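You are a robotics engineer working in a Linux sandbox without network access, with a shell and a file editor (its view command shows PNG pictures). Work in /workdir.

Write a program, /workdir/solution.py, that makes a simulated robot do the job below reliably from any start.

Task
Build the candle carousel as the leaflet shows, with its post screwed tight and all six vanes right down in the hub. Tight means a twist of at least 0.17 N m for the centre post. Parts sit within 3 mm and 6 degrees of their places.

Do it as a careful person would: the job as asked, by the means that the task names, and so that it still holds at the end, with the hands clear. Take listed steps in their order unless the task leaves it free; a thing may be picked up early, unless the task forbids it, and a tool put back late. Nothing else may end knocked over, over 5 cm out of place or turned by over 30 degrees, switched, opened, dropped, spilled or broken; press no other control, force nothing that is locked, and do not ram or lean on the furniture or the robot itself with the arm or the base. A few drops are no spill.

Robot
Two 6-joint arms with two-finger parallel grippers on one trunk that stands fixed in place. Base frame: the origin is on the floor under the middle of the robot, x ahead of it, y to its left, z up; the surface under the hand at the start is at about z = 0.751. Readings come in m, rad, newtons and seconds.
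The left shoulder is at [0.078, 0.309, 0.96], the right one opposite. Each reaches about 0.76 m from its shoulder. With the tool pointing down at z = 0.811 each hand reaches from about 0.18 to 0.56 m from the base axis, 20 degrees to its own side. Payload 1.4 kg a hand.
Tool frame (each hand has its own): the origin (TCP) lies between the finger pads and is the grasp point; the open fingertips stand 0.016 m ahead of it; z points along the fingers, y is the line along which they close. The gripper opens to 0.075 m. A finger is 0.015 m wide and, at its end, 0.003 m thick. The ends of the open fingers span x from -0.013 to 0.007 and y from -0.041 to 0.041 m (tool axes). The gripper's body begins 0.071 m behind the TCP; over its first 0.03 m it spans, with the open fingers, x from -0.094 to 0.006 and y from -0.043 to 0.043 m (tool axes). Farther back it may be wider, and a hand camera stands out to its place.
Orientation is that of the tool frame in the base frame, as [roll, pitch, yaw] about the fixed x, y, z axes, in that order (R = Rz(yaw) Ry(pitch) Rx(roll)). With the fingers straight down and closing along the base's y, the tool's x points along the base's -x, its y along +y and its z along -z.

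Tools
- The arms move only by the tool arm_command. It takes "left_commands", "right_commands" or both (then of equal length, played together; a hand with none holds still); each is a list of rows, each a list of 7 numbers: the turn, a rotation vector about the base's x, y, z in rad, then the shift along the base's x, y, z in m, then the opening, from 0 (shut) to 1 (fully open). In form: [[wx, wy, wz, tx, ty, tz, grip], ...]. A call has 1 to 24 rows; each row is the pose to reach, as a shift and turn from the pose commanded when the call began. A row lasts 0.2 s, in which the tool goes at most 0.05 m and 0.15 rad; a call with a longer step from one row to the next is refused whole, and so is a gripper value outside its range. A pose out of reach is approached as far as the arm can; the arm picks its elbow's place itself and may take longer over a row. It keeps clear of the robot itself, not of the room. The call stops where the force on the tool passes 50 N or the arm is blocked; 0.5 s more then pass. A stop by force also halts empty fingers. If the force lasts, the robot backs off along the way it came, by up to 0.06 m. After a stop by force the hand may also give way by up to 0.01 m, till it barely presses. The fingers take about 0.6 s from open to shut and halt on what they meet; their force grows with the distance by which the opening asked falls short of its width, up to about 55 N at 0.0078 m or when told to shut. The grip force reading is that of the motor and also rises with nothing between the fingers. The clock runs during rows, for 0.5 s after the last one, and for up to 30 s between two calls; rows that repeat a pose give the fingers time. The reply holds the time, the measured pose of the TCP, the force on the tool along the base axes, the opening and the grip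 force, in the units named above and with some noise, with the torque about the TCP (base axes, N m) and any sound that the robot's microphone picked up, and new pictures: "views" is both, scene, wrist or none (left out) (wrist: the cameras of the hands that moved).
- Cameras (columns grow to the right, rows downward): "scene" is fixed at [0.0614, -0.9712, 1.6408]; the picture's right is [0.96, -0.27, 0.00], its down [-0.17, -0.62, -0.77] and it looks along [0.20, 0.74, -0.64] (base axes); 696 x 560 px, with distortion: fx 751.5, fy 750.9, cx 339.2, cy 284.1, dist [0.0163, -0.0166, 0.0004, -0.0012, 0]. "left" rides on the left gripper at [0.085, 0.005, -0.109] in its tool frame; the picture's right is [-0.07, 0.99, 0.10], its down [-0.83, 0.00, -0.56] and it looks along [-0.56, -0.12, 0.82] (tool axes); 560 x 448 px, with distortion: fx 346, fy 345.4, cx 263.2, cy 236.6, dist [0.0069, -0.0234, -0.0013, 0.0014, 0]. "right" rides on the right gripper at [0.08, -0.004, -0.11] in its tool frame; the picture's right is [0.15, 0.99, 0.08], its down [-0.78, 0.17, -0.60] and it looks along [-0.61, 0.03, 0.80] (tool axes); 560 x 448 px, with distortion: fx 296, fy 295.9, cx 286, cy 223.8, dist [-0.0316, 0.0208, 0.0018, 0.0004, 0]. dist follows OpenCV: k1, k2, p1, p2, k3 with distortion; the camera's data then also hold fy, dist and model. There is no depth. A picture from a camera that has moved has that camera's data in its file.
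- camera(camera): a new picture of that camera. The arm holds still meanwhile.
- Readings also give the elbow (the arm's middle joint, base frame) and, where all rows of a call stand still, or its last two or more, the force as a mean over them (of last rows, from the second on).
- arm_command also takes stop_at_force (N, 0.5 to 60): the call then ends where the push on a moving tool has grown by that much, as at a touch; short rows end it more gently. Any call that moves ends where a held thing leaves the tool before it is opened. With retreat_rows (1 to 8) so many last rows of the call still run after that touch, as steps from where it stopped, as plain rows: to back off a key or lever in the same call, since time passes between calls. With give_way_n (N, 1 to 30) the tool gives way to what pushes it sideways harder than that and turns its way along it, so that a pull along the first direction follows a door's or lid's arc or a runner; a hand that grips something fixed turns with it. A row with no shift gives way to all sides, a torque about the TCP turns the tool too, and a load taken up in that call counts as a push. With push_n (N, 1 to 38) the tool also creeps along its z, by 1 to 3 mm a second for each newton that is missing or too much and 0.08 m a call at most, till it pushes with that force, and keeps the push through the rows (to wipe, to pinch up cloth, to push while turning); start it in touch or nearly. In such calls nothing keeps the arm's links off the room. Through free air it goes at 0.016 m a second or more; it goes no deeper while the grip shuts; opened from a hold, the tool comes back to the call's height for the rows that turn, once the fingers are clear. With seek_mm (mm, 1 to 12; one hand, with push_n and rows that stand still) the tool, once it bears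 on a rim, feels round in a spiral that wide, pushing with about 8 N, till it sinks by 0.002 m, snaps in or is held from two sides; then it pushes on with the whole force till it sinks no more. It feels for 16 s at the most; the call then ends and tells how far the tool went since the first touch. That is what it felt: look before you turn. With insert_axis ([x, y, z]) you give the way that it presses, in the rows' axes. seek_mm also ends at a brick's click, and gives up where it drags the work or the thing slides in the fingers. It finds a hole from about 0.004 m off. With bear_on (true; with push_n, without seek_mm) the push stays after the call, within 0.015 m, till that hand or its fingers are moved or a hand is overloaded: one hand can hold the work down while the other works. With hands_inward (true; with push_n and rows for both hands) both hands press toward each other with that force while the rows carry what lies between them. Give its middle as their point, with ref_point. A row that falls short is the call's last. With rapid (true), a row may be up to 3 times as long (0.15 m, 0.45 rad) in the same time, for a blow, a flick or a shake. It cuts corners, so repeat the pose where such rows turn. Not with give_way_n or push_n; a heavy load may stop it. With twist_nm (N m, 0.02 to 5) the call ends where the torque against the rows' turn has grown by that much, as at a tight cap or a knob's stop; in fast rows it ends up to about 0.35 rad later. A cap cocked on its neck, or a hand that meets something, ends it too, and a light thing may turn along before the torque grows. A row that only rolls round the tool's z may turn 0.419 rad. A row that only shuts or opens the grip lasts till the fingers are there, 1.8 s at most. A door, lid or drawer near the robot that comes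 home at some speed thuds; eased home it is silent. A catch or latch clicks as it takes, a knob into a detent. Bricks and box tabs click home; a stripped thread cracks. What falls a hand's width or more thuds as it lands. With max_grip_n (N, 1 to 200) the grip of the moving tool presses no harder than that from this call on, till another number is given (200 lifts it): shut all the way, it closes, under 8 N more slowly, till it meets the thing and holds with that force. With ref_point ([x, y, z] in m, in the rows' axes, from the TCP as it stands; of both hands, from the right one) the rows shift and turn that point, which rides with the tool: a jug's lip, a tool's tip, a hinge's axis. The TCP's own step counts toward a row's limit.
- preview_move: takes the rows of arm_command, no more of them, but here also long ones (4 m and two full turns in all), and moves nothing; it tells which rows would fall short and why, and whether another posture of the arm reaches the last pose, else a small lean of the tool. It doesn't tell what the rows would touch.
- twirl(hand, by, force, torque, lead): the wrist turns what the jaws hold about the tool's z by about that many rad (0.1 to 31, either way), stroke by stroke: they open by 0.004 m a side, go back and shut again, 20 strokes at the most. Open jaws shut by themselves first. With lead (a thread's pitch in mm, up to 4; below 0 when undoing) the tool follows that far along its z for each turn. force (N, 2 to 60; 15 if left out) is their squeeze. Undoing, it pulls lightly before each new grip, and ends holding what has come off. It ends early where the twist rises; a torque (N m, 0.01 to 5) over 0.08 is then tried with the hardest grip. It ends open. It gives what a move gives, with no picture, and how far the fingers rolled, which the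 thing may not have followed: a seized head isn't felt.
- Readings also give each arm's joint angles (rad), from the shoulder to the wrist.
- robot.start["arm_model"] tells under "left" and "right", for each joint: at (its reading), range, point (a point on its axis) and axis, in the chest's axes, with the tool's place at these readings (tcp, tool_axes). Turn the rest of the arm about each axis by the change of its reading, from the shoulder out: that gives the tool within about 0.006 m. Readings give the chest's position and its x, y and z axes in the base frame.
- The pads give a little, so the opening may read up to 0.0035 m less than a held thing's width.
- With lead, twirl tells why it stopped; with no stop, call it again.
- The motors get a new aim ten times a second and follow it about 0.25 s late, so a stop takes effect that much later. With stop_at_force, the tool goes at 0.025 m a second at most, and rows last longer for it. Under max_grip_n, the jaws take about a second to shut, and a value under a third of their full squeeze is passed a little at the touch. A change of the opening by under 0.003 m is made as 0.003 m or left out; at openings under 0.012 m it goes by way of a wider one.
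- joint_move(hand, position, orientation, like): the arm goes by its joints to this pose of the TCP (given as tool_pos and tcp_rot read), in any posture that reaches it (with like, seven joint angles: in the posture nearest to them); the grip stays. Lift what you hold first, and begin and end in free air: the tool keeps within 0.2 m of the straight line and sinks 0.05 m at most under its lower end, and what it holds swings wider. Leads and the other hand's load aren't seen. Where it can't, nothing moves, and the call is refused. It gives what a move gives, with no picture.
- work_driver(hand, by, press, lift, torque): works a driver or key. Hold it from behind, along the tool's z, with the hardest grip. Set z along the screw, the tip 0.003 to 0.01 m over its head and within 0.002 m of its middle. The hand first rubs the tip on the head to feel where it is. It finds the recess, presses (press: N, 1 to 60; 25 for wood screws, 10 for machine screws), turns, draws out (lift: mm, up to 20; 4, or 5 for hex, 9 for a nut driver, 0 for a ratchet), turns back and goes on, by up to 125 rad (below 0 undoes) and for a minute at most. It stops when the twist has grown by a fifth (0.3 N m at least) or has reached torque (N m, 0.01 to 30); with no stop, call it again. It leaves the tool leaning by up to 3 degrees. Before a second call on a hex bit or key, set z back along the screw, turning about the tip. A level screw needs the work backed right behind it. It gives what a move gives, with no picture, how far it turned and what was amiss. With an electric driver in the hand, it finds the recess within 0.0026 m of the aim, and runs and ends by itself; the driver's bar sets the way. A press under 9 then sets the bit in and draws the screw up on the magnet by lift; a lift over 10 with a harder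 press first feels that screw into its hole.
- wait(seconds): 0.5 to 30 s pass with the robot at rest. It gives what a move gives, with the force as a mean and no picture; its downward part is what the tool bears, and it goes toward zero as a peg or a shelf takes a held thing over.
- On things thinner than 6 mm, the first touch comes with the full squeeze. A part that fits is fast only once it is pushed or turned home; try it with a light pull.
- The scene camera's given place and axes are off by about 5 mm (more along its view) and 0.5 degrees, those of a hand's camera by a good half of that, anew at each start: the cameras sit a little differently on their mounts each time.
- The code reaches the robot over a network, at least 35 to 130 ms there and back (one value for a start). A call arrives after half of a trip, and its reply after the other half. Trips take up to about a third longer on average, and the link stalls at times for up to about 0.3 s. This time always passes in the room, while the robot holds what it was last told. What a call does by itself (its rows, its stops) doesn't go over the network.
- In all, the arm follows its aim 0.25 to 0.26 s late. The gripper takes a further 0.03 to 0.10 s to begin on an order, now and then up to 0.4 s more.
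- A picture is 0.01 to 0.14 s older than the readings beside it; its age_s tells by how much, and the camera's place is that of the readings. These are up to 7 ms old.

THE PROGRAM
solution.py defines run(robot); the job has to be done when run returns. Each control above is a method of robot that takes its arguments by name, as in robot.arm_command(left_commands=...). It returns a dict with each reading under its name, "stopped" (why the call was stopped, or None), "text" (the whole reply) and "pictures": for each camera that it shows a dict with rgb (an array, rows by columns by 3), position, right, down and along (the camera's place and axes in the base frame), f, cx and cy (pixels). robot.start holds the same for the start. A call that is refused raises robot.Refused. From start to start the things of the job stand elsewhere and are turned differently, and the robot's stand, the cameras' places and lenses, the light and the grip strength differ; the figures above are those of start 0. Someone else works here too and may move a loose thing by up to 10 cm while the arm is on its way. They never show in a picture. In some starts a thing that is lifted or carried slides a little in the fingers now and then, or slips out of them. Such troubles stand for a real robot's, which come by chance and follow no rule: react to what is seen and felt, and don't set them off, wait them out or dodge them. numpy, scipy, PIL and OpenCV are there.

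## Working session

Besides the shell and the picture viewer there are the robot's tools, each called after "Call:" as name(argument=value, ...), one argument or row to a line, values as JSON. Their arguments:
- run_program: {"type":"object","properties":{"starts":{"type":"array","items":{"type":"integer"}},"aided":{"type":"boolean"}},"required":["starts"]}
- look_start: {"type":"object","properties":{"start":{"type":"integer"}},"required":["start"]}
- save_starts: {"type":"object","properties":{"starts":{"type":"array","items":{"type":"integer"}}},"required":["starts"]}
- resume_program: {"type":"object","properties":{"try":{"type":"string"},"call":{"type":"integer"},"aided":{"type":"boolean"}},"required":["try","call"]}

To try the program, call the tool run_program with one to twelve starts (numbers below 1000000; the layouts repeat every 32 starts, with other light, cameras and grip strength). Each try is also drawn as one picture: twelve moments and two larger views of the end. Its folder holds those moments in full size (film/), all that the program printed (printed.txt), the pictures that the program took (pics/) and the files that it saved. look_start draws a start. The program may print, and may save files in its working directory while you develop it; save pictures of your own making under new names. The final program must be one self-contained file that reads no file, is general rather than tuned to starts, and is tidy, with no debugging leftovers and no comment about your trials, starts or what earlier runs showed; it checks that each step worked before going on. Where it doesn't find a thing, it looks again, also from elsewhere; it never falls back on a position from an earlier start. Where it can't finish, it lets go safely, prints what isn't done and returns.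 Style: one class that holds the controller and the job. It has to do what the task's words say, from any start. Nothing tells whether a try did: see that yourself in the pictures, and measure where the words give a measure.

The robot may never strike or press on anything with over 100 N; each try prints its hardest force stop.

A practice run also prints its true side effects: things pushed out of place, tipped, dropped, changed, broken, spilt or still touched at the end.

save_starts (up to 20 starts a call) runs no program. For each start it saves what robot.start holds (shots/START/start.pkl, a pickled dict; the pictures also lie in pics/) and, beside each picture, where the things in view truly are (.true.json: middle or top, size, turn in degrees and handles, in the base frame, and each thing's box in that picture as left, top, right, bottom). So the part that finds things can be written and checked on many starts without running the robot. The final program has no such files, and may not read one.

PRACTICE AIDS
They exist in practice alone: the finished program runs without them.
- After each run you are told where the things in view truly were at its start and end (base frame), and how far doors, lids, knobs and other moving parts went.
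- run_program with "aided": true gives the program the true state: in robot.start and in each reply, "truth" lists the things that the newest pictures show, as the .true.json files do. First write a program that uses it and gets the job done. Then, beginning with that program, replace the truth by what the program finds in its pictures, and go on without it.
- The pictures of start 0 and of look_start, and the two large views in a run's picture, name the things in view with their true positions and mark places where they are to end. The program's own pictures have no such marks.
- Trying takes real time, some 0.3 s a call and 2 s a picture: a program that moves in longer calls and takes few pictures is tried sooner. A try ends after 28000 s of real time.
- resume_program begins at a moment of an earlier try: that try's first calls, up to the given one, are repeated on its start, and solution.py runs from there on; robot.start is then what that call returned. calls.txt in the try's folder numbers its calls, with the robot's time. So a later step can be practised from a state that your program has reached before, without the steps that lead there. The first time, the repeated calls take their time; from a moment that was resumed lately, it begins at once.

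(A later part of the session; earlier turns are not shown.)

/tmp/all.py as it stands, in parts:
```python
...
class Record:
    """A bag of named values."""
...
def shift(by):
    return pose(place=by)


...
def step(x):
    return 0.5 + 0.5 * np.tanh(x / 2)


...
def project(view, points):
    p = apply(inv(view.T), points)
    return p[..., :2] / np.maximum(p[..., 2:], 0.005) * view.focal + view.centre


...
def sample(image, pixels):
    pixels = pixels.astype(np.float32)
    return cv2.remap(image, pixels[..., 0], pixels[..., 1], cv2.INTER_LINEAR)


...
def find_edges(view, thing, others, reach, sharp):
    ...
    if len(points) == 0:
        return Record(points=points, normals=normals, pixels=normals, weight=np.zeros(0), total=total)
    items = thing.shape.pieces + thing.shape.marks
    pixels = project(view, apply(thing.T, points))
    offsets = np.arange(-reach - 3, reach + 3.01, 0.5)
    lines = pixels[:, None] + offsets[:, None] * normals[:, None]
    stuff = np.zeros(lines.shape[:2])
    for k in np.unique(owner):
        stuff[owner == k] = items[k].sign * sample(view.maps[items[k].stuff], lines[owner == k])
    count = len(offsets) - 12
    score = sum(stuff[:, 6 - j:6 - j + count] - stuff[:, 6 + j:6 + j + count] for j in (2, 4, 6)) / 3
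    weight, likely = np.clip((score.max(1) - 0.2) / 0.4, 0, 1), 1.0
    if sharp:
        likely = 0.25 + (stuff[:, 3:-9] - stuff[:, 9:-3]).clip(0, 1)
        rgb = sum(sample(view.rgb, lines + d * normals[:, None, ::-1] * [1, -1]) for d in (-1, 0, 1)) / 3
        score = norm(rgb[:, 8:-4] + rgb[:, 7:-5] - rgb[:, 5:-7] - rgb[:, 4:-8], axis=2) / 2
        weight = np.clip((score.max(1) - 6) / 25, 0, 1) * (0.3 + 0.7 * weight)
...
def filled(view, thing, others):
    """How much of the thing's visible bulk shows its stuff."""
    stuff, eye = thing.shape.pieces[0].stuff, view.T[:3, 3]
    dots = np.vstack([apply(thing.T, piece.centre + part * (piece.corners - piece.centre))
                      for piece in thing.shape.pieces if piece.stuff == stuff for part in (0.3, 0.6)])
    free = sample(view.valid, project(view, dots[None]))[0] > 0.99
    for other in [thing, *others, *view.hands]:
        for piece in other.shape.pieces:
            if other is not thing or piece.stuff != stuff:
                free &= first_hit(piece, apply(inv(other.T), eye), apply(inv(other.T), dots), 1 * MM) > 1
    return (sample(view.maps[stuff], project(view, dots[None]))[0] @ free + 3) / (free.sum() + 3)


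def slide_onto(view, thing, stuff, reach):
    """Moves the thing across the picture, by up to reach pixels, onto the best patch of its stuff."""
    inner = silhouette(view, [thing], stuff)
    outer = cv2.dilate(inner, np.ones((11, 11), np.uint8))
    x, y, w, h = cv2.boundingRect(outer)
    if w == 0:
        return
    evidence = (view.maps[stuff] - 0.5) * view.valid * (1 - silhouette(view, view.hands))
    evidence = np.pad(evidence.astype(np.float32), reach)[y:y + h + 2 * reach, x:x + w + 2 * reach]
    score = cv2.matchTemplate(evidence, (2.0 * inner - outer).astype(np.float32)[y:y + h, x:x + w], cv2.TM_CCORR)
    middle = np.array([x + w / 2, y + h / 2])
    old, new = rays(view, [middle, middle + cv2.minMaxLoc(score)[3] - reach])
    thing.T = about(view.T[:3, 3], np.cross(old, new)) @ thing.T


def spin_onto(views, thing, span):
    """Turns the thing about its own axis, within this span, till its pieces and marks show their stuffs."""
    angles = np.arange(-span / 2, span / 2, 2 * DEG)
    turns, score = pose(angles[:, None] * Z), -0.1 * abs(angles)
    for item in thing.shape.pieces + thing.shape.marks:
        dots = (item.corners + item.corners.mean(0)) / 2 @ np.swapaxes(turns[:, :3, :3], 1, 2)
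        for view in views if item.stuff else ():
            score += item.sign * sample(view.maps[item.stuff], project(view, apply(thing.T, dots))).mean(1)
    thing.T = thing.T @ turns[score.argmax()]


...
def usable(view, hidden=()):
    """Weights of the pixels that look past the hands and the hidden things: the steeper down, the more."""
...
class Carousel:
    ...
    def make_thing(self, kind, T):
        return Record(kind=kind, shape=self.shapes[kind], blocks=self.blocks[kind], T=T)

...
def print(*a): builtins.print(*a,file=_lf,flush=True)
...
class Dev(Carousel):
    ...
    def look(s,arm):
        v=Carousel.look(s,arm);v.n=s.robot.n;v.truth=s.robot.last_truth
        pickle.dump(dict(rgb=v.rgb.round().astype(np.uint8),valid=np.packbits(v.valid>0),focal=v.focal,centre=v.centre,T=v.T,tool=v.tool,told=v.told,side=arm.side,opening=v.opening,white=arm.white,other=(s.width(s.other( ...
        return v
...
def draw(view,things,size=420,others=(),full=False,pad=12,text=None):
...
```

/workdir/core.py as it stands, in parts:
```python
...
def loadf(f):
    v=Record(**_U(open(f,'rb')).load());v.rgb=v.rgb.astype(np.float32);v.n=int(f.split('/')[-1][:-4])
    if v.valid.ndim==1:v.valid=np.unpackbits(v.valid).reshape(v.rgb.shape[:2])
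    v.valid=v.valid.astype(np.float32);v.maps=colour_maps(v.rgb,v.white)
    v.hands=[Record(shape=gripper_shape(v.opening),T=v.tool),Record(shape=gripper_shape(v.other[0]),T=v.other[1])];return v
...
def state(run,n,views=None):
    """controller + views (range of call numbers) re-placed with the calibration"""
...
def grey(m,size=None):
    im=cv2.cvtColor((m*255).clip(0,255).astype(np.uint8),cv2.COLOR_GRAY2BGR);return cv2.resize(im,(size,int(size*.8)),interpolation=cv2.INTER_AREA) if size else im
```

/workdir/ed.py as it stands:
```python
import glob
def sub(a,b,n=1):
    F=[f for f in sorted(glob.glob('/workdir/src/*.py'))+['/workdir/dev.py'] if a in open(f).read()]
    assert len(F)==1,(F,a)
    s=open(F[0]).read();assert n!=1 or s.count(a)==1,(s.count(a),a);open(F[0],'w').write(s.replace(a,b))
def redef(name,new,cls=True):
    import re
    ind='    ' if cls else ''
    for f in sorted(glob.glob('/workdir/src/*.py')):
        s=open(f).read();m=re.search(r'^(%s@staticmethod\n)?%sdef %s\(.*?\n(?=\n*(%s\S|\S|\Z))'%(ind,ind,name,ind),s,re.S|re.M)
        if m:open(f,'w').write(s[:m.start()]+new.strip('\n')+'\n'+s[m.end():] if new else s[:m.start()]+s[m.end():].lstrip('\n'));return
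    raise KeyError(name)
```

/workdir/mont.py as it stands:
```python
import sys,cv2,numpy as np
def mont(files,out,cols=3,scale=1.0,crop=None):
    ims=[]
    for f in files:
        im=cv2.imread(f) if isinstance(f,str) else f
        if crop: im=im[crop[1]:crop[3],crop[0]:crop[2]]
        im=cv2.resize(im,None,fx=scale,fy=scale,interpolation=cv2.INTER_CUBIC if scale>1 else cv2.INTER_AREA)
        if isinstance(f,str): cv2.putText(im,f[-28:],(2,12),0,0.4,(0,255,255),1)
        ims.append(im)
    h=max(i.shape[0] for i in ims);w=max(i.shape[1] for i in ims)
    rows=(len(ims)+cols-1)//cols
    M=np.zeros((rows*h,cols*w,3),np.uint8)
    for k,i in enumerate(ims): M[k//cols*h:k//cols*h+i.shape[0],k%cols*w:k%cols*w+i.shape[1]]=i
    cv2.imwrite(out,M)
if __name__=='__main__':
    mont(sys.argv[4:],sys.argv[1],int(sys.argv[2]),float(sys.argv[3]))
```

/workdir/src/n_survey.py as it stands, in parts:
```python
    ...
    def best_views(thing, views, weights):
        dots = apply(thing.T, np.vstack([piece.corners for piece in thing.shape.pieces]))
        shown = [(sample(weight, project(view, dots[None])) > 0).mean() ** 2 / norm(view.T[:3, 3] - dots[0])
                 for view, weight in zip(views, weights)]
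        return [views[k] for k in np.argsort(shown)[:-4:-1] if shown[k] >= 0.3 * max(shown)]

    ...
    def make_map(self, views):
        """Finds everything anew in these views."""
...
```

Call:
run_program(
  starts=[0,1,2,3,4,5,6,7],
  aided=true,
)

```text
start 0: the program ran to its end; ended at 1909 s after 1030 calls; force stops 0; side effects: none; picture: runs/034_start0/film.png
truly, at the start (base frame, m): carousel base middle [0.431, -0.03, 0.769], turned -178.0 degrees; thin red candle middle [0.345, -0.229, 0.808], turned 84.0 degrees; thin red candle middle [0.347, -0.281, 0.808], turned -5.0 degrees; thin red candle middle [0.349, -0.332, 0.808], turned -32.0 degrees; thin red candle middle [0.351, -0.384, 0.808], turned 1.0 degrees; vane hub middle [0.448, -0.176, 0.776], turned 145.0 degrees; wooden vane middle [0.27, 0.297, 0.764], turned -68.0 degrees; wooden vane middle [0.405, 0.321, 0.785], turned -86.0 degrees; wooden vane middle [0.542, 0.326, 0.764], turned 5.0 degrees; wooden vane middle [0.327, 0.183, 0.785], turned -86.0 degrees; wooden vane middle [0.415, 0.189, 0.785], turned -86.0 degrees; wooden vane middle [0.502, 0.196, 0.785], turned -86.0 degrees; centre post middle [0.493, -0.36, 0.844], turned -51.0 degrees; mould half middle [0.472, 0.507, 0.805], turned 126.0 degrees; vane board middle [0.41, 0.253, 0.768], turned -86.0 degrees; carousel post board middle [0.435, -0.303, 0.766], turned -88.0 degrees
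truly, at the end (base frame, m): carousel base middle [0.365, -0.021, 0.769], turned 113.0 degrees; thin red candle middle [0.345, -0.071, 0.812], turned -158.0 degrees; thin red candle middle [0.415, -0.041, 0.812], turned 178.0 degrees; thin red candle middle [0.315, -0.001, 0.812], turned 69.0 degrees; thin red candle middle [0.385, 0.028, 0.812], turned 42.0 degrees; vane hub middle [0.365, -0.021, 0.93], turned -42.0 degrees; wooden vane middle [0.409, -0.063, 0.943], turned -43.0 degrees; wooden vane middle [0.422, -0.003, 0.945], turned 19.0 degrees; wooden vane middle [0.352, -0.08, 0.943], turned -102.0 degrees; wooden vane middle [0.308, -0.04, 0.943], turned -162.0 degrees; wooden vane middle [0.378, 0.037, 0.945], turned 78.0 degrees; wooden vane middle [0.32, 0.018, 0.944], turned 138.0 degrees; centre post middle [0.365, -0.021, 0.856], turned -170.0 degrees; mould half middle [0.472, 0.507, 0.805], turned 126.0 degrees; carousel post board middle [0.436, -0.303, 0.766], turned -88.0 degrees; vane board middle [0.41, 0.253, 0.768], turned -86.0 degrees

start 1: the program did not end by itself; ended at 237 s after 134 calls; force stops 0; side effects: none; picture: runs/034_start1/film.png
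truly, at the start (base frame, m): carousel base middle [0.499, -0.046, 0.776], turned 3.0 degrees; thin red candle middle [0.433, -0.274, 0.814], turned 108.0 degrees; thin red candle middle [0.435, -0.324, 0.814], turned 75.0 degrees; thin red candle middle [0.437, -0.374, 0.814], turned -18.0 degrees; thin red candle middle [0.439, -0.423, 0.814], turned -76.0 degrees; vane hub middle [0.562, -0.266, 0.783], turned 89.0 degrees; wooden vane middle [0.442, 0.33, 0.791], turned -93.0 degrees; wooden vane middle [0.527, 0.325, 0.791], turned -93.0 degrees; wooden vane middle [0.611, 0.321, 0.791], turned -93.0 degrees; wooden vane middle [0.435, 0.203, 0.791], turned -93.0 degrees; wooden vane middle [0.515, 0.145, 0.771], turned 56.0 degrees; wooden vane middle [0.604, 0.193, 0.791], turned -93.0 degrees; centre post middle [0.61, -0.374, 0.849], turned 104.0 degrees; black bag middle [0.275, 0.787, 0.958], its own corners [[0.13, 0.601, 0.957], [0.392, 0.583, 0.96], [0.42, 0.981, 0.957], [0.157, 1.0, 0.957]], 100% lying open; mould half middle [0.535, -0.608, 0.813], turned 161.0 degrees; vane board middle [0.523, 0.26, 0.776], turned -93.0 degrees
truly, at the end (base frame, m): carousel base middle [0.443, -0.073, 0.776], turned 3.0 degrees; thin red candle middle [0.433, -0.274, 0.814], turned 108.0 degrees; thin red candle middle [0.435, -0.324, 0.814], turned 75.0 degrees; thin red candle middle [0.437, -0.374, 0.814], turned -18.0 degrees; thin red candle middle [0.439, -0.423, 0.814], turned -76.0 degrees; vane hub middle [0.562, -0.266, 0.783], turned 89.0 degrees; wooden vane middle [0.442, 0.33, 0.791], turned -93.0 degrees; wooden vane middle [0.527, 0.325, 0.791], turned -93.0 degrees; wooden vane middle [0.611, 0.321, 0.791], turned -93.0 degrees; wooden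 vane middle [0.435, 0.203, 0.791], turned -93.0 degrees; wooden vane middle [0.515, 0.145, 0.771], turned 56.0 degrees; wooden vane middle [0.604, 0.193, 0.791], turned -93.0 degrees; centre post middle [0.61, -0.374, 0.849], turned 104.0 degrees; carousel post board middle [0.521, -0.346, 0.774], turned -88.0 degrees; vane board middle [0.523, 0.26, 0.776], turned -93.0 degrees; mould half middle [0.535, -0.608, 0.813], turned 161.0 degrees

start 2: the program did not end by itself; ended at 88 s after 56 calls; force stops 0; side effects: none; picture: runs/034_start2/film.png
truly, at the start (base frame, m): carousel base middle [0.472, 0.139, 0.756], turned 142.0 degrees; thin red candle middle [0.391, -0.097, 0.792], turned -115.0 degrees; thin red candle middle [0.39, -0.143, 0.792], turned 149.0 degrees; thin red candle middle [0.389, -0.189, 0.792], turned -179.0 degrees; thin red candle middle [0.388, -0.235, 0.792], turned -38.0 degrees; vane hub middle [0.52, -0.156, 0.763], turned -79.0 degrees; wooden vane middle [0.406, 0.501, 0.77], turned -109.0 degrees; wooden vane middle [0.48, 0.475, 0.77], turned -109.0 degrees; wooden vane middle [0.554, 0.45, 0.77], turned -109.0 degrees; wooden vane middle [0.367, 0.389, 0.77], turned -109.0 degrees; wooden vane middle [0.455, 0.336, 0.757], turned 73.0 degrees; wooden vane middle [0.515, 0.338, 0.77], turned -109.0 degrees; centre post middle [0.504, -0.207, 0.824], turned -90.0 degrees; carousel post board middle [0.468, -0.168, 0.754], turned -91.0 degrees; vane board middle [0.46, 0.417, 0.756], turned -109.0 degrees
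truly, at the end (base frame, m): carousel base middle [0.472, 0.139, 0.756], turned 142.0 degrees; thin red candle middle [0.391, -0.097, 0.792], turned -115.0 degrees; thin red candle middle [0.39, -0.143, 0.792], turned 149.0 degrees; thin red candle middle [0.389, -0.189, 0.792], turned -179.0 degrees; thin red candle middle [0.388, -0.235, 0.792], turned -38.0 degrees; vane hub middle [0.52, -0.156, 0.763], turned -79.0 degrees; wooden vane middle [0.406, 0.501, 0.77], turned -109.0 degrees; wooden vane middle [0.48, 0.475, 0.77], turned -109.0 degrees; wooden vane middle [0.554, 0.45, 0.77], turned -109.0 degrees; wooden vane middle [0.367, 0.389, 0.77], turned -109.0 degrees; wooden vane middle [0.455, 0.336, 0.757], turned 73.0 degrees; wooden vane middle [0.515, 0.338, 0.77], turned -109.0 degrees; centre post middle [0.504, -0.207, 0.824], turned -90.0 degrees; vane board middle [0.46, 0.417, 0.756], turned -109.0 degrees; carousel post board middle [0.468, -0.168, 0.754], turned -91.0 degrees

start 3: the program ran to its end; ended at 1417 s after 757 calls; force stops 0; side effects: none; picture: runs/034_start3/film.png
truly, at the start (base frame, m): carousel base middle [0.442, 0.136, 0.776], turned -176.0 degrees; thin red candle middle [0.359, -0.102, 0.816], turned 43.0 degrees; thin red candle middle [0.363, -0.153, 0.816], turned 149.0 degrees; thin red candle middle [0.367, -0.205, 0.816], turned 84.0 degrees; thin red candle middle [0.371, -0.256, 0.816], turned -95.0 degrees; vane hub middle [0.475, -0.064, 0.784], turned -30.0 degrees; wooden vane middle [0.286, 0.458, 0.792], turned -88.0 degrees; wooden vane middle [0.374, 0.461, 0.792], turned -88.0 degrees; wooden vane middle [0.461, 0.465, 0.792], turned -88.0 degrees; wooden vane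 middle [0.292, 0.326, 0.792], turned -88.0 degrees; wooden vane middle [0.379, 0.329, 0.792], turned -88.0 degrees; wooden vane middle [0.467, 0.333, 0.792], turned -88.0 degrees; centre post middle [0.512, -0.202, 0.852], turned 46.0 degrees; vane board middle [0.377, 0.393, 0.776], turned -88.0 degrees; carousel post board middle [0.452, -0.172, 0.774], turned -85.0 degrees; wick pin middle [0.614, 0.376, 0.819], turned -85.0 degrees
truly, at the end (base frame, m): carousel base middle [0.358, 0.063, 0.776], turned 173.0 degrees; thin red candle middle [0.315, 0.03, 0.819], turned 39.0 degrees; thin red candle middle [0.39, 0.021, 0.82], turned -85.0 degrees; thin red candle middle [0.325, 0.105, 0.819], turned 172.0 degrees; thin red candle middle [0.371, -0.256, 0.816], turned -95.0 degrees; vane hub middle [0.475, -0.064, 0.784], turned -30.0 degrees; wooden vane middle [0.286, 0.458, 0.792], turned -88.0 degrees; wooden vane middle [0.374, 0.461, 0.792], turned -88.0 degrees; wooden vane middle [0.461, 0.465, 0.792], turned -88.0 degrees; wooden vane middle [0.292, 0.326, 0.792], turned -88.0 degrees; wooden vane middle [0.379, 0.329, 0.792], turned -88.0 degrees; wooden vane middle [0.467, 0.333, 0.792], turned -88.0 degrees; centre post middle [0.358, 0.063, 0.863], turned 179.0 degrees; vane board middle [0.377, 0.393, 0.776], turned -88.0 degrees; mould half middle [0.532, -0.453, 0.809], turned 92.0 degrees; carousel post board middle [0.452, -0.172, 0.774], turned -85.0 degrees

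start 4: the program ran to its end; ended at 446 s after 238 calls; force stops 0; side effects: none; picture: runs/034_start4/film.png
truly, at the start (base frame, m): carousel base middle [0.441, 0.127, 0.759], turned -36.0 degrees; thin red candle middle [0.399, -0.064, 0.798], turned 121.0 degrees; thin red candle middle [0.4, -0.115, 0.798], turned 119.0 degrees; thin red candle middle [0.401, -0.167, 0.798], turned -18.0 degrees; thin red candle middle [0.402, -0.218, 0.798], turned 158.0 degrees; vane hub middle [0.509, -0.053, 0.766], turned 14.0 degrees; wooden vane middle [0.313, 0.484, 0.754], turned -16.0 degrees; wooden vane middle [0.424, 0.505, 0.775], turned -82.0 degrees; wooden vane middle [0.51, 0.517, 0.775], turned -82.0 degrees; wooden vane middle [0.299, 0.319, 0.759], turned 139.0 degrees; wooden vane middle [0.46, 0.345, 0.759], turned -98.0 degrees; wooden vane middle [0.561, 0.388, 0.76], turned -105.0 degrees; centre post middle [0.573, -0.178, 0.834], turned 128.0 degrees; vane board middle [0.434, 0.437, 0.758], turned -82.0 degrees; carousel post board middle [0.488, -0.14, 0.756], turned -89.0 degrees; carousel leaflet middle [0.725, 0.186, 0.874], turned -84.0 degrees
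truly, at the end (base frame, m): carousel base middle [0.367, 0.099, 0.759], turned -36.0 degrees; thin red candle middle [0.399, -0.064, 0.798], turned 121.0 degrees; thin red candle middle [0.4, -0.115, 0.798], turned 119.0 degrees; thin red candle middle [0.401, -0.167, 0.798], turned -18.0 degrees; thin red candle middle [0.402, -0.218, 0.798], turned 158.0 degrees; vane hub middle [0.509, -0.053, 0.766], turned 14.0 degrees; wooden vane middle [0.313, 0.484, 0.754], turned -16.0 degrees; wooden vane middle [0.424, 0.505, 0.775], turned -82.0 degrees; wooden vane middle [0.51, 0.517, 0.775], turned -82.0 degrees; wooden vane middle [0.299, 0.319, 0.759], turned 139.0 degrees; wooden vane middle [0.46, 0.345, 0.759], turned -98.0 degrees; wooden vane middle [0.561, 0.388, 0.76], turned -105.0 degrees; centre post middle [0.573, -0.178, 0.834], turned 128.0 degrees; vane board middle [0.434, 0.437, 0.758], turned -82.0 degrees; carousel post board middle [0.488, -0.14, 0.756], turned -89.0 degrees

start 5: the program ran to its end; ended at 1965 s after 1089 calls; force stops 0; side effects: none; picture: runs/034_start5/film.png
truly, at the start (base frame, m): carousel base middle [0.369, 0.102, 0.772], turned 16.0 degrees; thin red candle middle [0.328, -0.129, 0.812], turned 55.0 degrees; thin red candle middle [0.336, -0.18, 0.812], turned -112.0 degrees; thin red candle middle [0.344, -0.231, 0.812], turned 55.0 degrees; thin red candle middle [0.352, -0.282, 0.812], turned 86.0 degrees; vane hub middle [0.463, -0.128, 0.78], turned 26.0 degrees; wooden vane middle [0.279, 0.421, 0.773], turned -152.0 degrees; wooden vane middle [0.374, 0.44, 0.788], turned -83.0 degrees; wooden vane middle [0.461, 0.451, 0.788], turned -83.0 degrees; wooden vane middle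 [0.303, 0.298, 0.788], turned -83.0 degrees; wooden vane middle [0.39, 0.309, 0.788], turned -83.0 degrees; wooden vane middle [0.477, 0.32, 0.788], turned -83.0 degrees; centre post middle [0.48, -0.224, 0.848], turned 38.0 degrees; carousel post board middle [0.426, -0.192, 0.77], turned -81.0 degrees; vane board middle [0.382, 0.372, 0.772], turned -83.0 degrees; carousel leaflet middle [0.668, 0.078, 0.887], turned -86.0 degrees
truly, at the end (base frame, m): carousel base middle [0.385, 0.042, 0.772], turned -62.0 degrees; thin red candle middle [0.401, 0.093, 0.815], turned 15.0 degrees; thin red candle middle [0.369, -0.01, 0.815], turned -113.0 degrees; thin red candle middle [0.436, 0.027, 0.815], turned -136.0 degrees; thin red candle middle [0.334, 0.058, 0.815], turned -175.0 degrees; vane hub middle [0.385, 0.042, 0.933], turned 19.0 degrees; wooden vane middle [0.339, 0.08, 0.946], turned 140.0 degrees; wooden vane middle [0.395, 0.1, 0.949], turned 80.0 degrees; wooden vane middle [0.328, 0.022, 0.944], turned -161.0 degrees; wooden vane middle [0.374, -0.017, 0.945], turned -100.0 degrees; wooden vane middle [0.441, 0.061, 0.949], turned 19.0 degrees; wooden vane middle [0.43, 0.003, 0.948], turned -40.0 degrees; centre post middle [0.385, 0.042, 0.859], turned -163.0 degrees; vane board middle [0.383, 0.373, 0.772], turned -82.0 degrees; carousel post board middle [0.426, -0.192, 0.77], turned -81.0 degrees

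start 6: the program ran to its end; ended at 1908 s after 1051 calls; force stops 0; side effects: none; picture: runs/034_start6/film.png
truly, at the start (base frame, m): carousel base middle [0.444, -0.045, 0.768], turned 27.0 degrees; thin red candle middle [0.377, -0.223, 0.808], turned 127.0 degrees; thin red candle middle [0.375, -0.274, 0.808], turned -94.0 degrees; thin red candle middle [0.373, -0.326, 0.808], turned -132.0 degrees; thin red candle middle [0.371, -0.377, 0.808], turned -69.0 degrees; vane hub middle [0.501, -0.225, 0.775], turned -34.0 degrees; wooden vane middle [0.359, 0.325, 0.784], turned -81.0 degrees; wooden vane middle [0.446, 0.339, 0.784], turned -81.0 degrees; wooden vane middle [0.533, 0.353, 0.784], turned -81.0 degrees; wooden vane middle [0.38, 0.195, 0.784], turned -81.0 degrees; wooden vane middle [0.467, 0.209, 0.784], turned -81.0 degrees; wooden vane middle [0.553, 0.223, 0.784], turned -81.0 degrees; centre post middle [0.51, -0.35, 0.843], turned -58.0 degrees; mould half middle [0.385, -0.571, 0.802], turned -77.0 degrees; vane board middle [0.457, 0.272, 0.767], turned -81.0 degrees; carousel post board middle [0.462, -0.304, 0.765], turned -92.0 degrees
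truly, at the end (base frame, m): carousel base middle [0.375, -0.012, 0.768], turned -46.0 degrees; thin red candle middle [0.428, -0.013, 0.811], turned 156.0 degrees; thin red candle middle [0.321, -0.011, 0.811], turned -128.0 degrees; thin red candle middle [0.374, -0.065, 0.811], turned -7.0 degrees; thin red candle middle [0.375, 0.042, 0.811], turned -14.0 degrees; vane hub middle [0.375, -0.012, 0.929], turned -5.0 degrees; wooden vane middle [0.34, -0.06, 0.945], turned -125.0 degrees; wooden vane middle [0.315, -0.006, 0.942], turned 175.0 degrees; wooden vane middle [0.349, 0.043, 0.94], turned 115.0 degrees; wooden vane middle [0.434, -0.016, 0.944], turned -5.0 degrees; wooden vane middle [0.4, -0.065, 0.945], turned -64.0 degrees; wooden vane middle [0.409, 0.038, 0.941], turned 55.0 degrees; centre post middle [0.375, -0.012, 0.855], turned -18.0 degrees; mould half middle [0.385, -0.571, 0.802], turned -77.0 degrees; vane board middle [0.457, 0.272, 0.767], turned -81.0 degrees; carousel post board middle [0.462, -0.304, 0.765], turned -92.0 degrees

start 7: the program ran to its end; ended at 1902 s after 1004 calls; force stops 0; side effects: none; picture: runs/034_start7/film.png
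truly, at the start (base frame, m): carousel base middle [0.396, 0.047, 0.766], turned 124.0 degrees; thin red candle middle [0.356, -0.223, 0.805], turned -74.0 degrees; thin red candle middle [0.36, -0.273, 0.805], turned 36.0 degrees; thin red candle middle [0.365, -0.324, 0.805], turned 35.0 degrees; thin red candle middle [0.369, -0.374, 0.805], turned 154.0 degrees; vane hub middle [0.469, -0.224, 0.773], turned -112.0 degrees; wooden vane middle [0.344, 0.373, 0.761], turned 11.0 degrees; wooden vane middle [0.477, 0.346, 0.772], turned -168.0 degrees; wooden vane middle [0.565, 0.372, 0.781], turned -95.0 degrees; wooden vane middle [0.382, 0.258, 0.781], turned -95.0 degrees; wooden vane middle [0.468, 0.25, 0.781], turned -95.0 degrees; wooden vane middle [0.591, 0.236, 0.767], turned -113.0 degrees; centre post middle [0.532, -0.305, 0.84], turned -178.0 degrees; carousel post board middle [0.448, -0.291, 0.763], turned -85.0 degrees; vane board middle [0.473, 0.312, 0.765], turned -95.0 degrees; carousel leaflet middle [0.724, -0.003, 0.881], turned -92.0 degrees
truly, at the end (base frame, m): carousel base middle [0.376, 0.005, 0.766], turned 71.0 degrees; thin red candle middle [0.399, -0.043, 0.808], turned 177.0 degrees; thin red candle middle [0.354, 0.052, 0.808], turned 58.0 degrees; thin red candle middle [0.329, -0.017, 0.808], turned -106.0 degrees; vane hub middle [0.376, 0.005, 0.924], turned -164.0 degrees; wooden vane middle [0.344, 0.373, 0.761], turned 11.0 degrees; wooden vane middle [0.433, 0.021, 0.937], turned 16.0 degrees; wooden vane middle [0.419, -0.036, 0.935], turned -44.0 degrees; wooden vane middle [0.363, -0.052, 0.937], turned -103.0 degrees; wooden vane middle [0.32, -0.012, 0.94], turned -164.0 degrees; wooden vane middle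 [0.59, 0.236, 0.767], turned -113.0 degrees; centre post middle [0.376, 0.005, 0.851], turned -25.0 degrees; carousel post board middle [0.448, -0.291, 0.763], turned -85.0 degrees; vane board middle [0.473, 0.313, 0.765], turned -95.0 degrees; black bag middle [0.18, 0.838, 0.947], its own corners [[0.04, 0.648, 0.947], [0.303, 0.637, 0.95], [0.32, 1.036, 0.947], [0.057, 1.047, 0.947]], 100% lying open
```

```bash
cd /workdir && ./sm
```

```text
034_start0 #1030 t1909 END real 2020 cpu 135 post 1 candle 4 hub 1 vane 6 relay 5
   #929 vane: no seat can be reached with the vane. [install start_part bring_over]
034_start1 NO END #100 t185 cal (1.3842429612294096, 12, 14) scale 1.076 [1.079] err(-5 3 0) tilt  relay 0
034_start2 NO END #56 t88 cal (0.754989592312068, 10, 10) scale 1.001 [1.0] err(-9 17 -3) tilt 0/0 relay 0
034_start3 #757 t1417 END real 1259 cpu 92 post 1 candle 3 hub 0 vane 0 relay 3
   #146 post: stopped in row 5 (right hand): the held thing left the tool; the commanded pose i [travel play send]
   #494 candle: the candle or its seat isn't where it should be. [push_home measure measure]
   #645 candle: the candle or its seat isn't where it should be. [install measure measure]
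   #757 candle: no loose candle is in sight. [install fetch pick]
034_start4 #238 t446 END real 395 cpu 67 post 0 candle 0 hub 0 vane 0 relay 0
   #136 post: no loose post is in sight. [install fetch pick]
   #170 post: no loose post is in sight. [install fetch pick]
   #204 post: no loose post is in sight. [install fetch pick]
   #238 post: no hand can take hold of the post. [pick reach_for reach_for]
034_start5 #1089 t1965 END real 2082 cpu 129 post 1 candle 4 hub 1 vane 6 relay 2
   #505 candle: the candle or its seat isn't where it should be. [install measure measure]
   #626 hub: the hub isn't in the fingers as it was taken. [pick see_hold see_hold]
   #907 vane: the vane or its seat isn't where it should be. [install measure measure]
034_start6 #1051 t1908 END real 1928 cpu 116 post 1 candle 4 hub 1 vane 6 relay 2
   #526 candle: no loose candle is in sight. [install fetch pick]
   #763 vane: the vane doesn't sit right down. [install]
034_start7 #1004 t1902 END real 1882 cpu 131 post 1 candle 4 hub 1 vane 4 relay 7
   #506 candle: no loose candle is in sight. [install fetch pick]
   #796 vane: no seat can be reached with the vane. [install start_part bring_over]
   #970 vane: no hand can take hold of the vane. [pick reach_for reach_for]
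   #1004 vane: no hand can take hold of the vane. [pick reach_for reach_for]
```

```bash
cd /workdir && free -m; tail -3 runs/034_start1/printed.txt runs/034_start2/printed.txt; dmesg 2>/dev/null | grep -i -E "killed process" | tail -3; cat src/e_search.py; sed -n '1,/^def outline/p' src/c_vision.py
```

```text
               total        used        free      shared  buff/cache   available
Mem:            3983         369        2788          13        1061        3614
Swap:              0           0           0
# ---------------------------------------------------------------- searching the table

CELL = 0.004
CORNER, CELLS = np.array([0.12, -0.85, 0]), (205, 425)
PLACES = (CORNER + CELL * grid(range(CELLS[0]), range(CELLS[1]), [0])).reshape(*CELLS, 3)
RACKS = {("vane board", "vane"): grid([-97.5, 20], [-78, 0, 78], [30 - SLOT_DEPTH + TAB_DEPTH]),
         ("post board", "candle"): grid([-69, -23, 23, 69], [-78.5], [14])}
LIES = {"post": [(0, 0), (91, 0)], "candle": [(0, 0), (90, 0)], "hub": [(0, 0), (90, 0), (180, 0)],
        "vane": [(-30, 14), (-90, -12), (138, 0), (100, -10), (-30, -5), (-90, -30), (-90, 8)]}


def from_above(view, image, z):
    """The picture as it would lie on the level z, as a map of the work area."""
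    K = np.array([[view.focal[0], 0, view.centre[0]], [0, view.focal[1], view.centre[1]], [0, 0, 1]])
    to_pixels = K @ inv(view.T)[:3] @ [[0, CELL, CORNER[0]], [CELL, 0, CORNER[1]], [0, 0, z], [0, 0, 1]]
    return cv2.warpPerspective(image, to_pixels, CELLS[::-1], flags=cv2.INTER_LINEAR | cv2.WARP_INVERSE_MAP)


def usable(view, hidden=()):
    """Weights of the pixels that look past the hands and the hidden things: the steeper down, the more."""
    height, width = view.valid.shape
    down = -rays(view, grid(range(0, height, 8), range(0, width, 8))[:, ::-1])[:, 2].astype(np.float32)
    down = cv2.resize(down.reshape(-(-height // 8), -1), (width, height)).clip(0, 1)
    covered = (cv2.dilate(silhouette(view, view.hands), np.ones((13, 13), np.uint8))
               | cv2.dilate(silhouette(view, hidden), np.ones((5, 5), np.uint8)))
    return view.valid * down ** 4 * (1 - covered)


def evidence(views, weights, stuff, levels):
    """How much the views agree, from -1 to 1, that each cell of these levels is of this stuff."""
    images = [np.dstack([(2 * view.maps[stuff] - 1) * weight, weight]) for view, weight in zip(views, weights)]
    sums = np.stack([sum(from_above(view, image, z) for view, image in zip(views, images)) for z in levels], 2)
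    return sums[..., 0] / (sums[..., 1] + 0.1)


def probes(shape, lie, count):
    """Dots in and beside the shape as it lies: their places, their stuffs and their weights (negative beside it)."""
    chance, dots, stuffs, weights = np.random.default_rng(0), [], [], []
    pieces = [piece for piece in shape.pieces if piece.stuff]
    for piece in pieces:
        inner = chance.uniform(piece.corners.min(0), piece.corners.max(0), (40000, 3))
        inner = apply(lie, inner[(inner @ piece.planes[:, :3].T + piece.planes[:, 3]).max(1) < 0])
        outer = inner + 0.013 * unit(chance.normal(size=inner.shape) * [1, 1, 0])
        for other in pieces:
            sides = ConvexHull(apply(lie, other.corners)[:, :2]).equations
            outer = outer[((outer[:, :2] @ sides[:, :2].T + sides[:, 2]).max(1) > 0.004) | (other.stuff != piece.stuff)]
        share = int(count * piece.radius ** 1.5 / sum(other.radius ** 1.5 for other in pieces))
        for group, weight in ((inner[:share], 0.55 / count), (outer[:share], -0.45 / count)):
            dots += list(group)
            stuffs += [piece.stuff] * len(group)
            weights += [weight] * len(group)
    return np.array(dots), stuffs, np.array(weights, np.float32)


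def likely_poses(views, weights, shape, lies, headings, area, table, lift):
    """Scores the shape in each lie and heading all over the table, and up to lift above it; the best come first."""
    names = sorted({piece.stuff for piece in shape.pieces} - {None})
    corners, core = np.vstack([piece.corners for piece in shape.pieces]), shape.pieces[0]
    heights = [apply(lie, corners - core.centre)[:, 2] for lie in lies]
    levels = table + CELL * np.arange(-1, (max(map(np.ptp, heights)) + lift) / CELL + 3)
    volume = np.stack([evidence(views, weights, name, levels) for name in names], -1)
    strides = np.array(volume.strides) // volume.itemsize
    stride = 1 + int(core.radius / 0.07)
    scores, poses = [], []
    for lie, height in zip(lies, heights):
        dots, stuffs, shares = probes(shape, lie, 80 * stride)
        dots -= apply(lie, core.centre)
        low = int(-height.min() / CELL) + 1
        layers = volume[:, :, low:low + int(lift / CELL) + 1, names.index(core.stuff)] * area[..., None]
        layers = ndimage.maximum_filter(layers, (6 * stride - 5, 6 * stride - 5, 1))[::stride, ::stride]
        cells = np.argwhere(layers >= max(0.1, np.sort(layers, axis=None)[-8000:][0])) * [stride, stride, 1] + [0, 0, low]
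        turns = pose(np.arange(*headings, 10 * DEG / stride)[:, None] * Z)
        starts = (cells @ strides[:3])[:, None] + [names.index(stuff) for stuff in stuffs]
        score = np.stack([volume.take(starts + np.rint(apply(turn, dots) / CELL).astype(int) @ strides[:3], mode="clip")
                          @ shares for turn in turns], 1)
        scores.append(score.max(1))
        poses.append(shift(CORNER + cells * CELL + levels[0] * Z) @ turns[score.argmax(1)] @ lie @ shift(-core.centre))
    scores = np.concatenate(scores)
    return np.vstack(poses)[np.argsort(-scores)[:(scores > 0.15).sum()]]


def middle(thing):
    return apply(thing.T, np.mean([piece.centre for piece in thing.shape.pieces[:2]], axis=0))


def gap(thing, other):
    return norm(middle(thing) - middle(other))


# ---------------------------------------------------------------- pictures

ROUGH = ((12, False), (8, False), (5, False), (3, False), (2, True), (1.5, True))
CLOSE = ROUGH[1:]
FINE = ROUGH[3:]


def step(x):
    return 0.5 + 0.5 * np.tanh(x / 2)


def colour_maps(rgb, white):
    """How much each pixel looks like each stuff, from 0 to 1."""
    logs = np.log(cv2.GaussianBlur(rgb, (0, 0), 0.8) / white + 6)
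    warm, yellow, light = logs[..., 0] - logs[..., 1], logs[..., 1] - logs[..., 2], logs.max(2)
    red, not_green = step((warm - 0.8 * yellow - 0.3) / 0.04), step((warm + 0.06) / 0.015)
    wood = step((warm + yellow + 0.15 * (light - 5) - 0.13) / 0.025) * not_green
    paper = step((light - 5.05) / 0.06) * step((0.02 - yellow) / 0.02) * step((warm + 0.1) / 0.015)
    return {"red": red * step((warm - 0.3) / 0.04),
            "blue": step((-yellow - 0.17) / 0.04),
            "green": (1 - not_green) * step((yellow + 0.08) / 0.02),
            "brass": step((yellow - 0.3) / 0.08) * step((0.8 * yellow - warm) / 0.05),
            "brown": step((warm - 0.2) / 0.025) * (1 - red),
            "pale": wood * (1 - red),
            "slate": not_green,
            "white": cv2.morphologyEx(paper, cv2.MORPH_CLOSE, np.ones((61, 61), np.uint8)),
            "dark": np.clip(5 - light, 0, 1.2)}


def camera_pose(picture):
    return frame(picture["position"], np.array(picture["along"]), np.array(picture["right"]))


def make_view(picture, white=np.ones(3, np.float32)):
    """A picture freed of its lens distortion, with its colour maps and its camera's pose."""
    focal = np.array([picture["f"], picture.get("fy", picture["f"])])
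    centre = np.array([picture["cx"], picture["cy"]])
    K = np.array([[focal[0], 0, centre[0]], [0, focal[1], centre[1]], [0, 0, 1]])
    height, width = picture["rgb"].shape[:2]
    dist = np.array(picture.get("dist", np.zeros(5)), float)
    u, v = cv2.initUndistortRectifyMap(K, dist, None, K, (width, height), cv2.CV_32FC1)
    rgb = cv2.remap(np.asarray(picture["rgb"], np.float32), u, v, cv2.INTER_CUBIC,
                    borderMode=cv2.BORDER_REPLICATE).clip(0, 255)
    valid = ((u > 1) & (u < width - 2) & (v > 1) & (v < height - 2)).astype(np.float32)
    return Record(rgb=rgb, valid=valid, focal=focal, centre=centre, T=camera_pose(picture),
                  maps=colour_maps(rgb, white), hands=[])


def project(view, points):
    p = apply(inv(view.T), points)
    return p[..., :2] / np.maximum(p[..., 2:], 0.005) * view.focal + view.centre


def rays(view, pixels):
    flat = (np.asarray(pixels) - view.centre) / view.focal
    return unit(np.concatenate([flat, np.ones_like(flat[..., :1])], -1)) @ view.T[:3, :3].T


def on_level(view, pixels, z):
    """Where the pixels' rays meet the height z."""
    ray = rays(view, pixels)
    return view.T[:3, 3] + ray * (z - view.T[2, 3]) / np.minimum(ray[..., 2:], -1e-3)


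def sample(image, pixels):
    pixels = pixels.astype(np.float32)
    return cv2.remap(image, pixels[..., 0], pixels[..., 1], cv2.INTER_LINEAR)


def silhouette(view, things, stuff=False):
    """Mask of the things in the picture; with stuff, only where that stuff shows."""
    mask = np.zeros(view.valid.shape, np.uint8)
    for thing in things:
        for piece in thing.shape.pieces:
            corners = apply(thing.T, piece.corners)
            if apply(inv(view.T), corners)[:, 2].max() > 0.01:
                hull = cv2.convexHull((project(view, corners).clip(-2e4, 2e4) * 16).astype(np.int32))
                cv2.fillConvexPoly(mask, hull, int(stuff in (False, piece.stuff)), shift=4)
    return mask


def first_hit(piece, eye, ends, swell=0.0):
    """How far along the ways from eye to ends (1: at the end) each enters the piece; inf where it misses."""
    way = ends - eye
    hit = np.full(len(way), np.inf)
    near = norm(np.cross(unit(way), piece.centre - eye), axis=1) < piece.radius + 2 * swell
    if near.any():
        slope = way[near] @ piece.planes[:, :3].T + 1e-15
        part = (swell - piece.planes[:, :3] @ eye - piece.planes[:, 3]) / slope
        enter, leave = np.where(slope < 0, part, 0).max(1), np.where(slope > 0, part, np.inf).min(1)
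        hit[near] = np.where(enter < leave, enter, np.inf)
    return hit


def outline(view, thing, others, gap):tail: option used in invalid context -- 3
```

View /workdir/runs/034_start0/film.png

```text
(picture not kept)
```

```bash
cd /workdir && export OMP_NUM_THREADS=1 && for i in 1 2; do tail -n 3 runs/034_start$i/printed.txt; done; ls runs/034_start4/*.pkl | xargs -n1 basename | tr '\n' ' '; cat > t6.py <<'E'
from core import *
import resource
def mem(t):print(t,resource.getrusage(0).ru_maxrss//1024,'MB','%.0fs'%time.process_time())
mem('start')
s,V,TR=state('034_start4',56,(0,56));mem('views %d'%len(V));print({k:v.dtype for k,v in V[0].maps.items()})
f=s.find
def g(kind,*a):f(kind,*a);mem(kind)
s.find=g
s.make_map(V)
E
python3 t6.py; ./lg 034_start4 | head -40
```

```text
state_0.pkl state_136.pkl state_170.pkl state_204.pkl state_238.pkl state_56.pkl state_70.pkl start 115 MB 0s
views 26 467 MB 2s
{'red': dtype('float32'), 'blue': dtype('float32'), 'green': dtype('float32'), 'brass': dtype('float32'), 'brown': dtype('float32'), 'pale': dtype('float32'), 'slate': dtype('float32'), 'white': dtype('float32'), 'dark': dtype('float32')}
leaflet 626 MB 5s
post board 626 MB 6s
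vane board 626 MB 7s
post 626 MB 10s
hub 626 MB 11s
candle 626 MB 11s
vane 626 MB 14s
== 034_start4
#0 t0 CHECKPOINT get_bearings 
#56 t96 cal (0.8395187774148655, 10, 10) scale 1.117 [1.121] err(2 -6 -6) tilt 0/0
#56 t96 map 16 missing {} edge 0.25 base (0.444 0.122 0.737) 0.82
      post (0.50 0.55 0.76) 0.85 err(-139 726 -76) tilt 91/0
      vane (0.32 0.49 0.75) 1.00 err(5 0 -5) tilt 32/31 dyaw -1
      vane (0.30 0.31 0.75) 0.89 err(4 -5 -6) tilt 90/90 dyaw -1
      vane (0.57 0.38 0.76) 1.00 err(8 -5 -6) tilt 35/33 dyaw -1
      vane (0.47 0.34 0.76) 1.00 err(4 -4 -7) tilt 40/37 dyaw -0
#56 t96 CHECKPOINT place_stand 
#58 t114  locate base (-0.1 -0.1 -0.4)d (0.1 -2.8 -0.1)mm m0.89 err(1 -8 -5) tilt 0/0
#60 t117  locate base (0.0 -0.0 0.1)d (0.2 -0.1 0.3)mm m0.88 err(1 -8 -5) tilt 0/0
#64 t127 grasp left base cost 1.4 final w22 lean 23 slack 0.78 lag(0.2 -0.6 -1.1) F(-1 -0 0) w39.9
#69 t140  locate base (-0.2 0.1 0.6)d (0.9 6.7 0.5)mm m0.89 err(0 -5 -5) tilt 1/0
#70 t143 CHECKPOINT tune_arms 
#102 t207 cal (1.0089853615338251, 14, 14) scale 1.111 [1.121] err(-2 -4 -2) tilt 0/0
#136 t258 map 15 missing {'post': 1} edge 0.25 base (0.366 0.092 0.738) 0.87
      vane (0.30 0.31 0.75) 0.96 err(3 -2 -6) tilt 90/90 dyaw -1
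      vane (0.47 0.34 0.76) 1.00 err(4 -3 -4) tilt 39/37 dyaw -0
      vane (0.57 0.38 0.76) 1.00 err(8 -5 -4) tilt 35/33 dyaw -1
      vane (0.32 0.49 0.76) 1.00 err(7 -1 -2) tilt 32/31 dyaw -1
#136 t258 CHECKPOINT install post
Setback: no loose post is in sight.
#136 t258    at install > fetch > pick
#136 t258 CHECKPOINT setback
#170 t323 map 15 missing {'post': 1} edge 0.25 base (0.366 0.095 0.738) 0.78
      vane (0.30 0.31 0.75) 0.96 err(1 -4 -5) tilt 90/90 dyaw -1
      vane (0.47 0.34 0.76) 0.95 err(6 -5 -6) tilt 39/37 dyaw -0
      vane (0.32 0.49 0.76) 0.98 err(6 -2 -3) tilt 32/31 dyaw -1
      vane (0.57 0.38 0.76) 0.99 err(8 -5 -4) tilt 35/33 dyaw -1
Setback: no loose post is in sight.
#170 t323    at install > fetch > pick
#170 t323 CHECKPOINT setback
#204 t382 map 15 missing {'post': 1} edge 0.25 base (0.368 0.096 0.737) 0.88
      vane (0.47 0.34 0.76) 1.00 err(3 -6 -5) tilt 39/37 dyaw -1
      vane (0.32 0.49 0.76) 1.00 err(6 -2 -2) tilt 33/31 dyaw -1
      vane (0.57 0.38 0.76) 1.00 err(7 -5 -5) tilt 35/33 dyaw -1
      vane (0.29 0.31 0.76) 1.00 err(-2 -4 -3) tilt 90/90 dyaw -1
Setback: no loose post is in sight.
#204 t382    at install > fetch > pick
```

```bash
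cd /workdir && export OMP_NUM_THREADS=1 && grep -n "maps\[" src/*.py | cut -c1-170 && python3 - <<'E'
from ed import *
sub('''    return {"red": red * step((warm - 0.3) / 0.04),''','''    maps = {"red": red * step((warm - 0.3) / 0.04),''')
sub('''            "dark": np.clip(5 - light, 0, 1.2)}
''','''            "dark": np.clip(5 - light, 0, 1.2)}
    return {stuff: np.rint(200 * image).astype(np.uint8) for stuff, image in maps.items()}


def likeness(view, stuff, pixels=None):
    """How much these pixels, or all of them, look like the stuff."""
    return (view.maps[stuff] if pixels is None else sample(view.maps[stuff], pixels)) / np.float32(200)
''')
sub('''"""How much each pixel looks like each stuff, from 0 to 1."""''','''"""How much each pixel looks like each stuff, in steps of 1/200."""''')
sub('''    rgb = cv2.remap(np.asarray(picture["rgb"], np.float32), u, v, cv2.INTER_CUBIC,
                    borderMode=cv2.BORDER_REPLICATE).clip(0, 255)
''','''    rgb = cv2.remap(np.asarray(picture["rgb"], np.uint8), u, v, cv2.INTER_CUBIC, borderMode=cv2.BORDER_REPLICATE)
''')
sub("pixels[..., 1], cv2.INTER_LINEAR)","pixels[..., 1], cv2.INTER_LINEAR).astype(np.float32)")
sub("cv2.GaussianBlur(rgb, (0, 0), 0.8)","cv2.GaussianBlur(rgb.astype(np.float32), (0, 0), 0.8)")
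sub("sample(view.maps[items[k].stuff], lines[owner == k])","likeness(view, items[k].stuff, lines[owner == k])")
sub("sample(view.maps[stuff], project(view, dots[None]))[0] @ free","likeness(view, stuff, project(view, dots[None]))[0] @ free")
sub("(view.maps[stuff] - 0.5)","(likeness(view, stuff) - 0.5)")
sub("sample(view.maps[item.stuff], project","likeness(view, item.stuff, project")
sub("(2 * view.maps[stuff] - 1)","(2 * likeness(view, stuff) - 1)")
sub("rgb=v.rgb.round().astype(np.uint8)","rgb=v.rgb")
E
sed -i 's/;v.rgb=v.rgb.astype(np.float32)//' core.py; grep -n "maps\[" src/*.py | cut -c1-120; python3 t6.py | tail -1
cat > t7.py <<'E'
from core import *
s,V,TR=state('034_start4',136,(103,136))
p=s.make_thing('post',shift([0.573,-0.182,0.738+0.0117]));W=[usable(v) for v in V]
I=[]
for v in s.best_views(p,V,W):
    I.append(draw(v,[p],300,pad=40,text=str(v.n)+str(v.white)))
    for k in ('brown','red'):
        w=Record(**vars(v));w.rgb=grey(likeness(v,k));I.append(draw(w,[p],300,pad=40,text=k))
mont(I,'v/a.png',3,1)
E
python3 t7.py
```

```text
src/c_vision.py:146:        stuff[owner == k] = items[k].sign * sample(view.maps[items[k].stuff], lines[owner == k])
src/c_vision.py:223:    return (sample(view.maps[stuff], project(view, dots[None]))[0] @ free + 3) / (free.sum() + 3)
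src/c_vision.py:233:    evidence = (view.maps[stuff] - 0.5) * view.valid * (1 - silhouette(view, view.hands))
src/c_vision.py:248:            score += item.sign * sample(view.maps[item.stuff], project(view, apply(thing.T, dots))).mean(1)
src/e_search.py:31:    images = [np.dstack([(2 * view.maps[stuff] - 1) * weight, weight]) for view, weight in zip(views, weights)]
src/c_vision.py:33:    return (view.maps[stuff] if pixels is None else sample(view.maps[stuff], pixels)) / np.float32(20
vane 411 MB 13s
```

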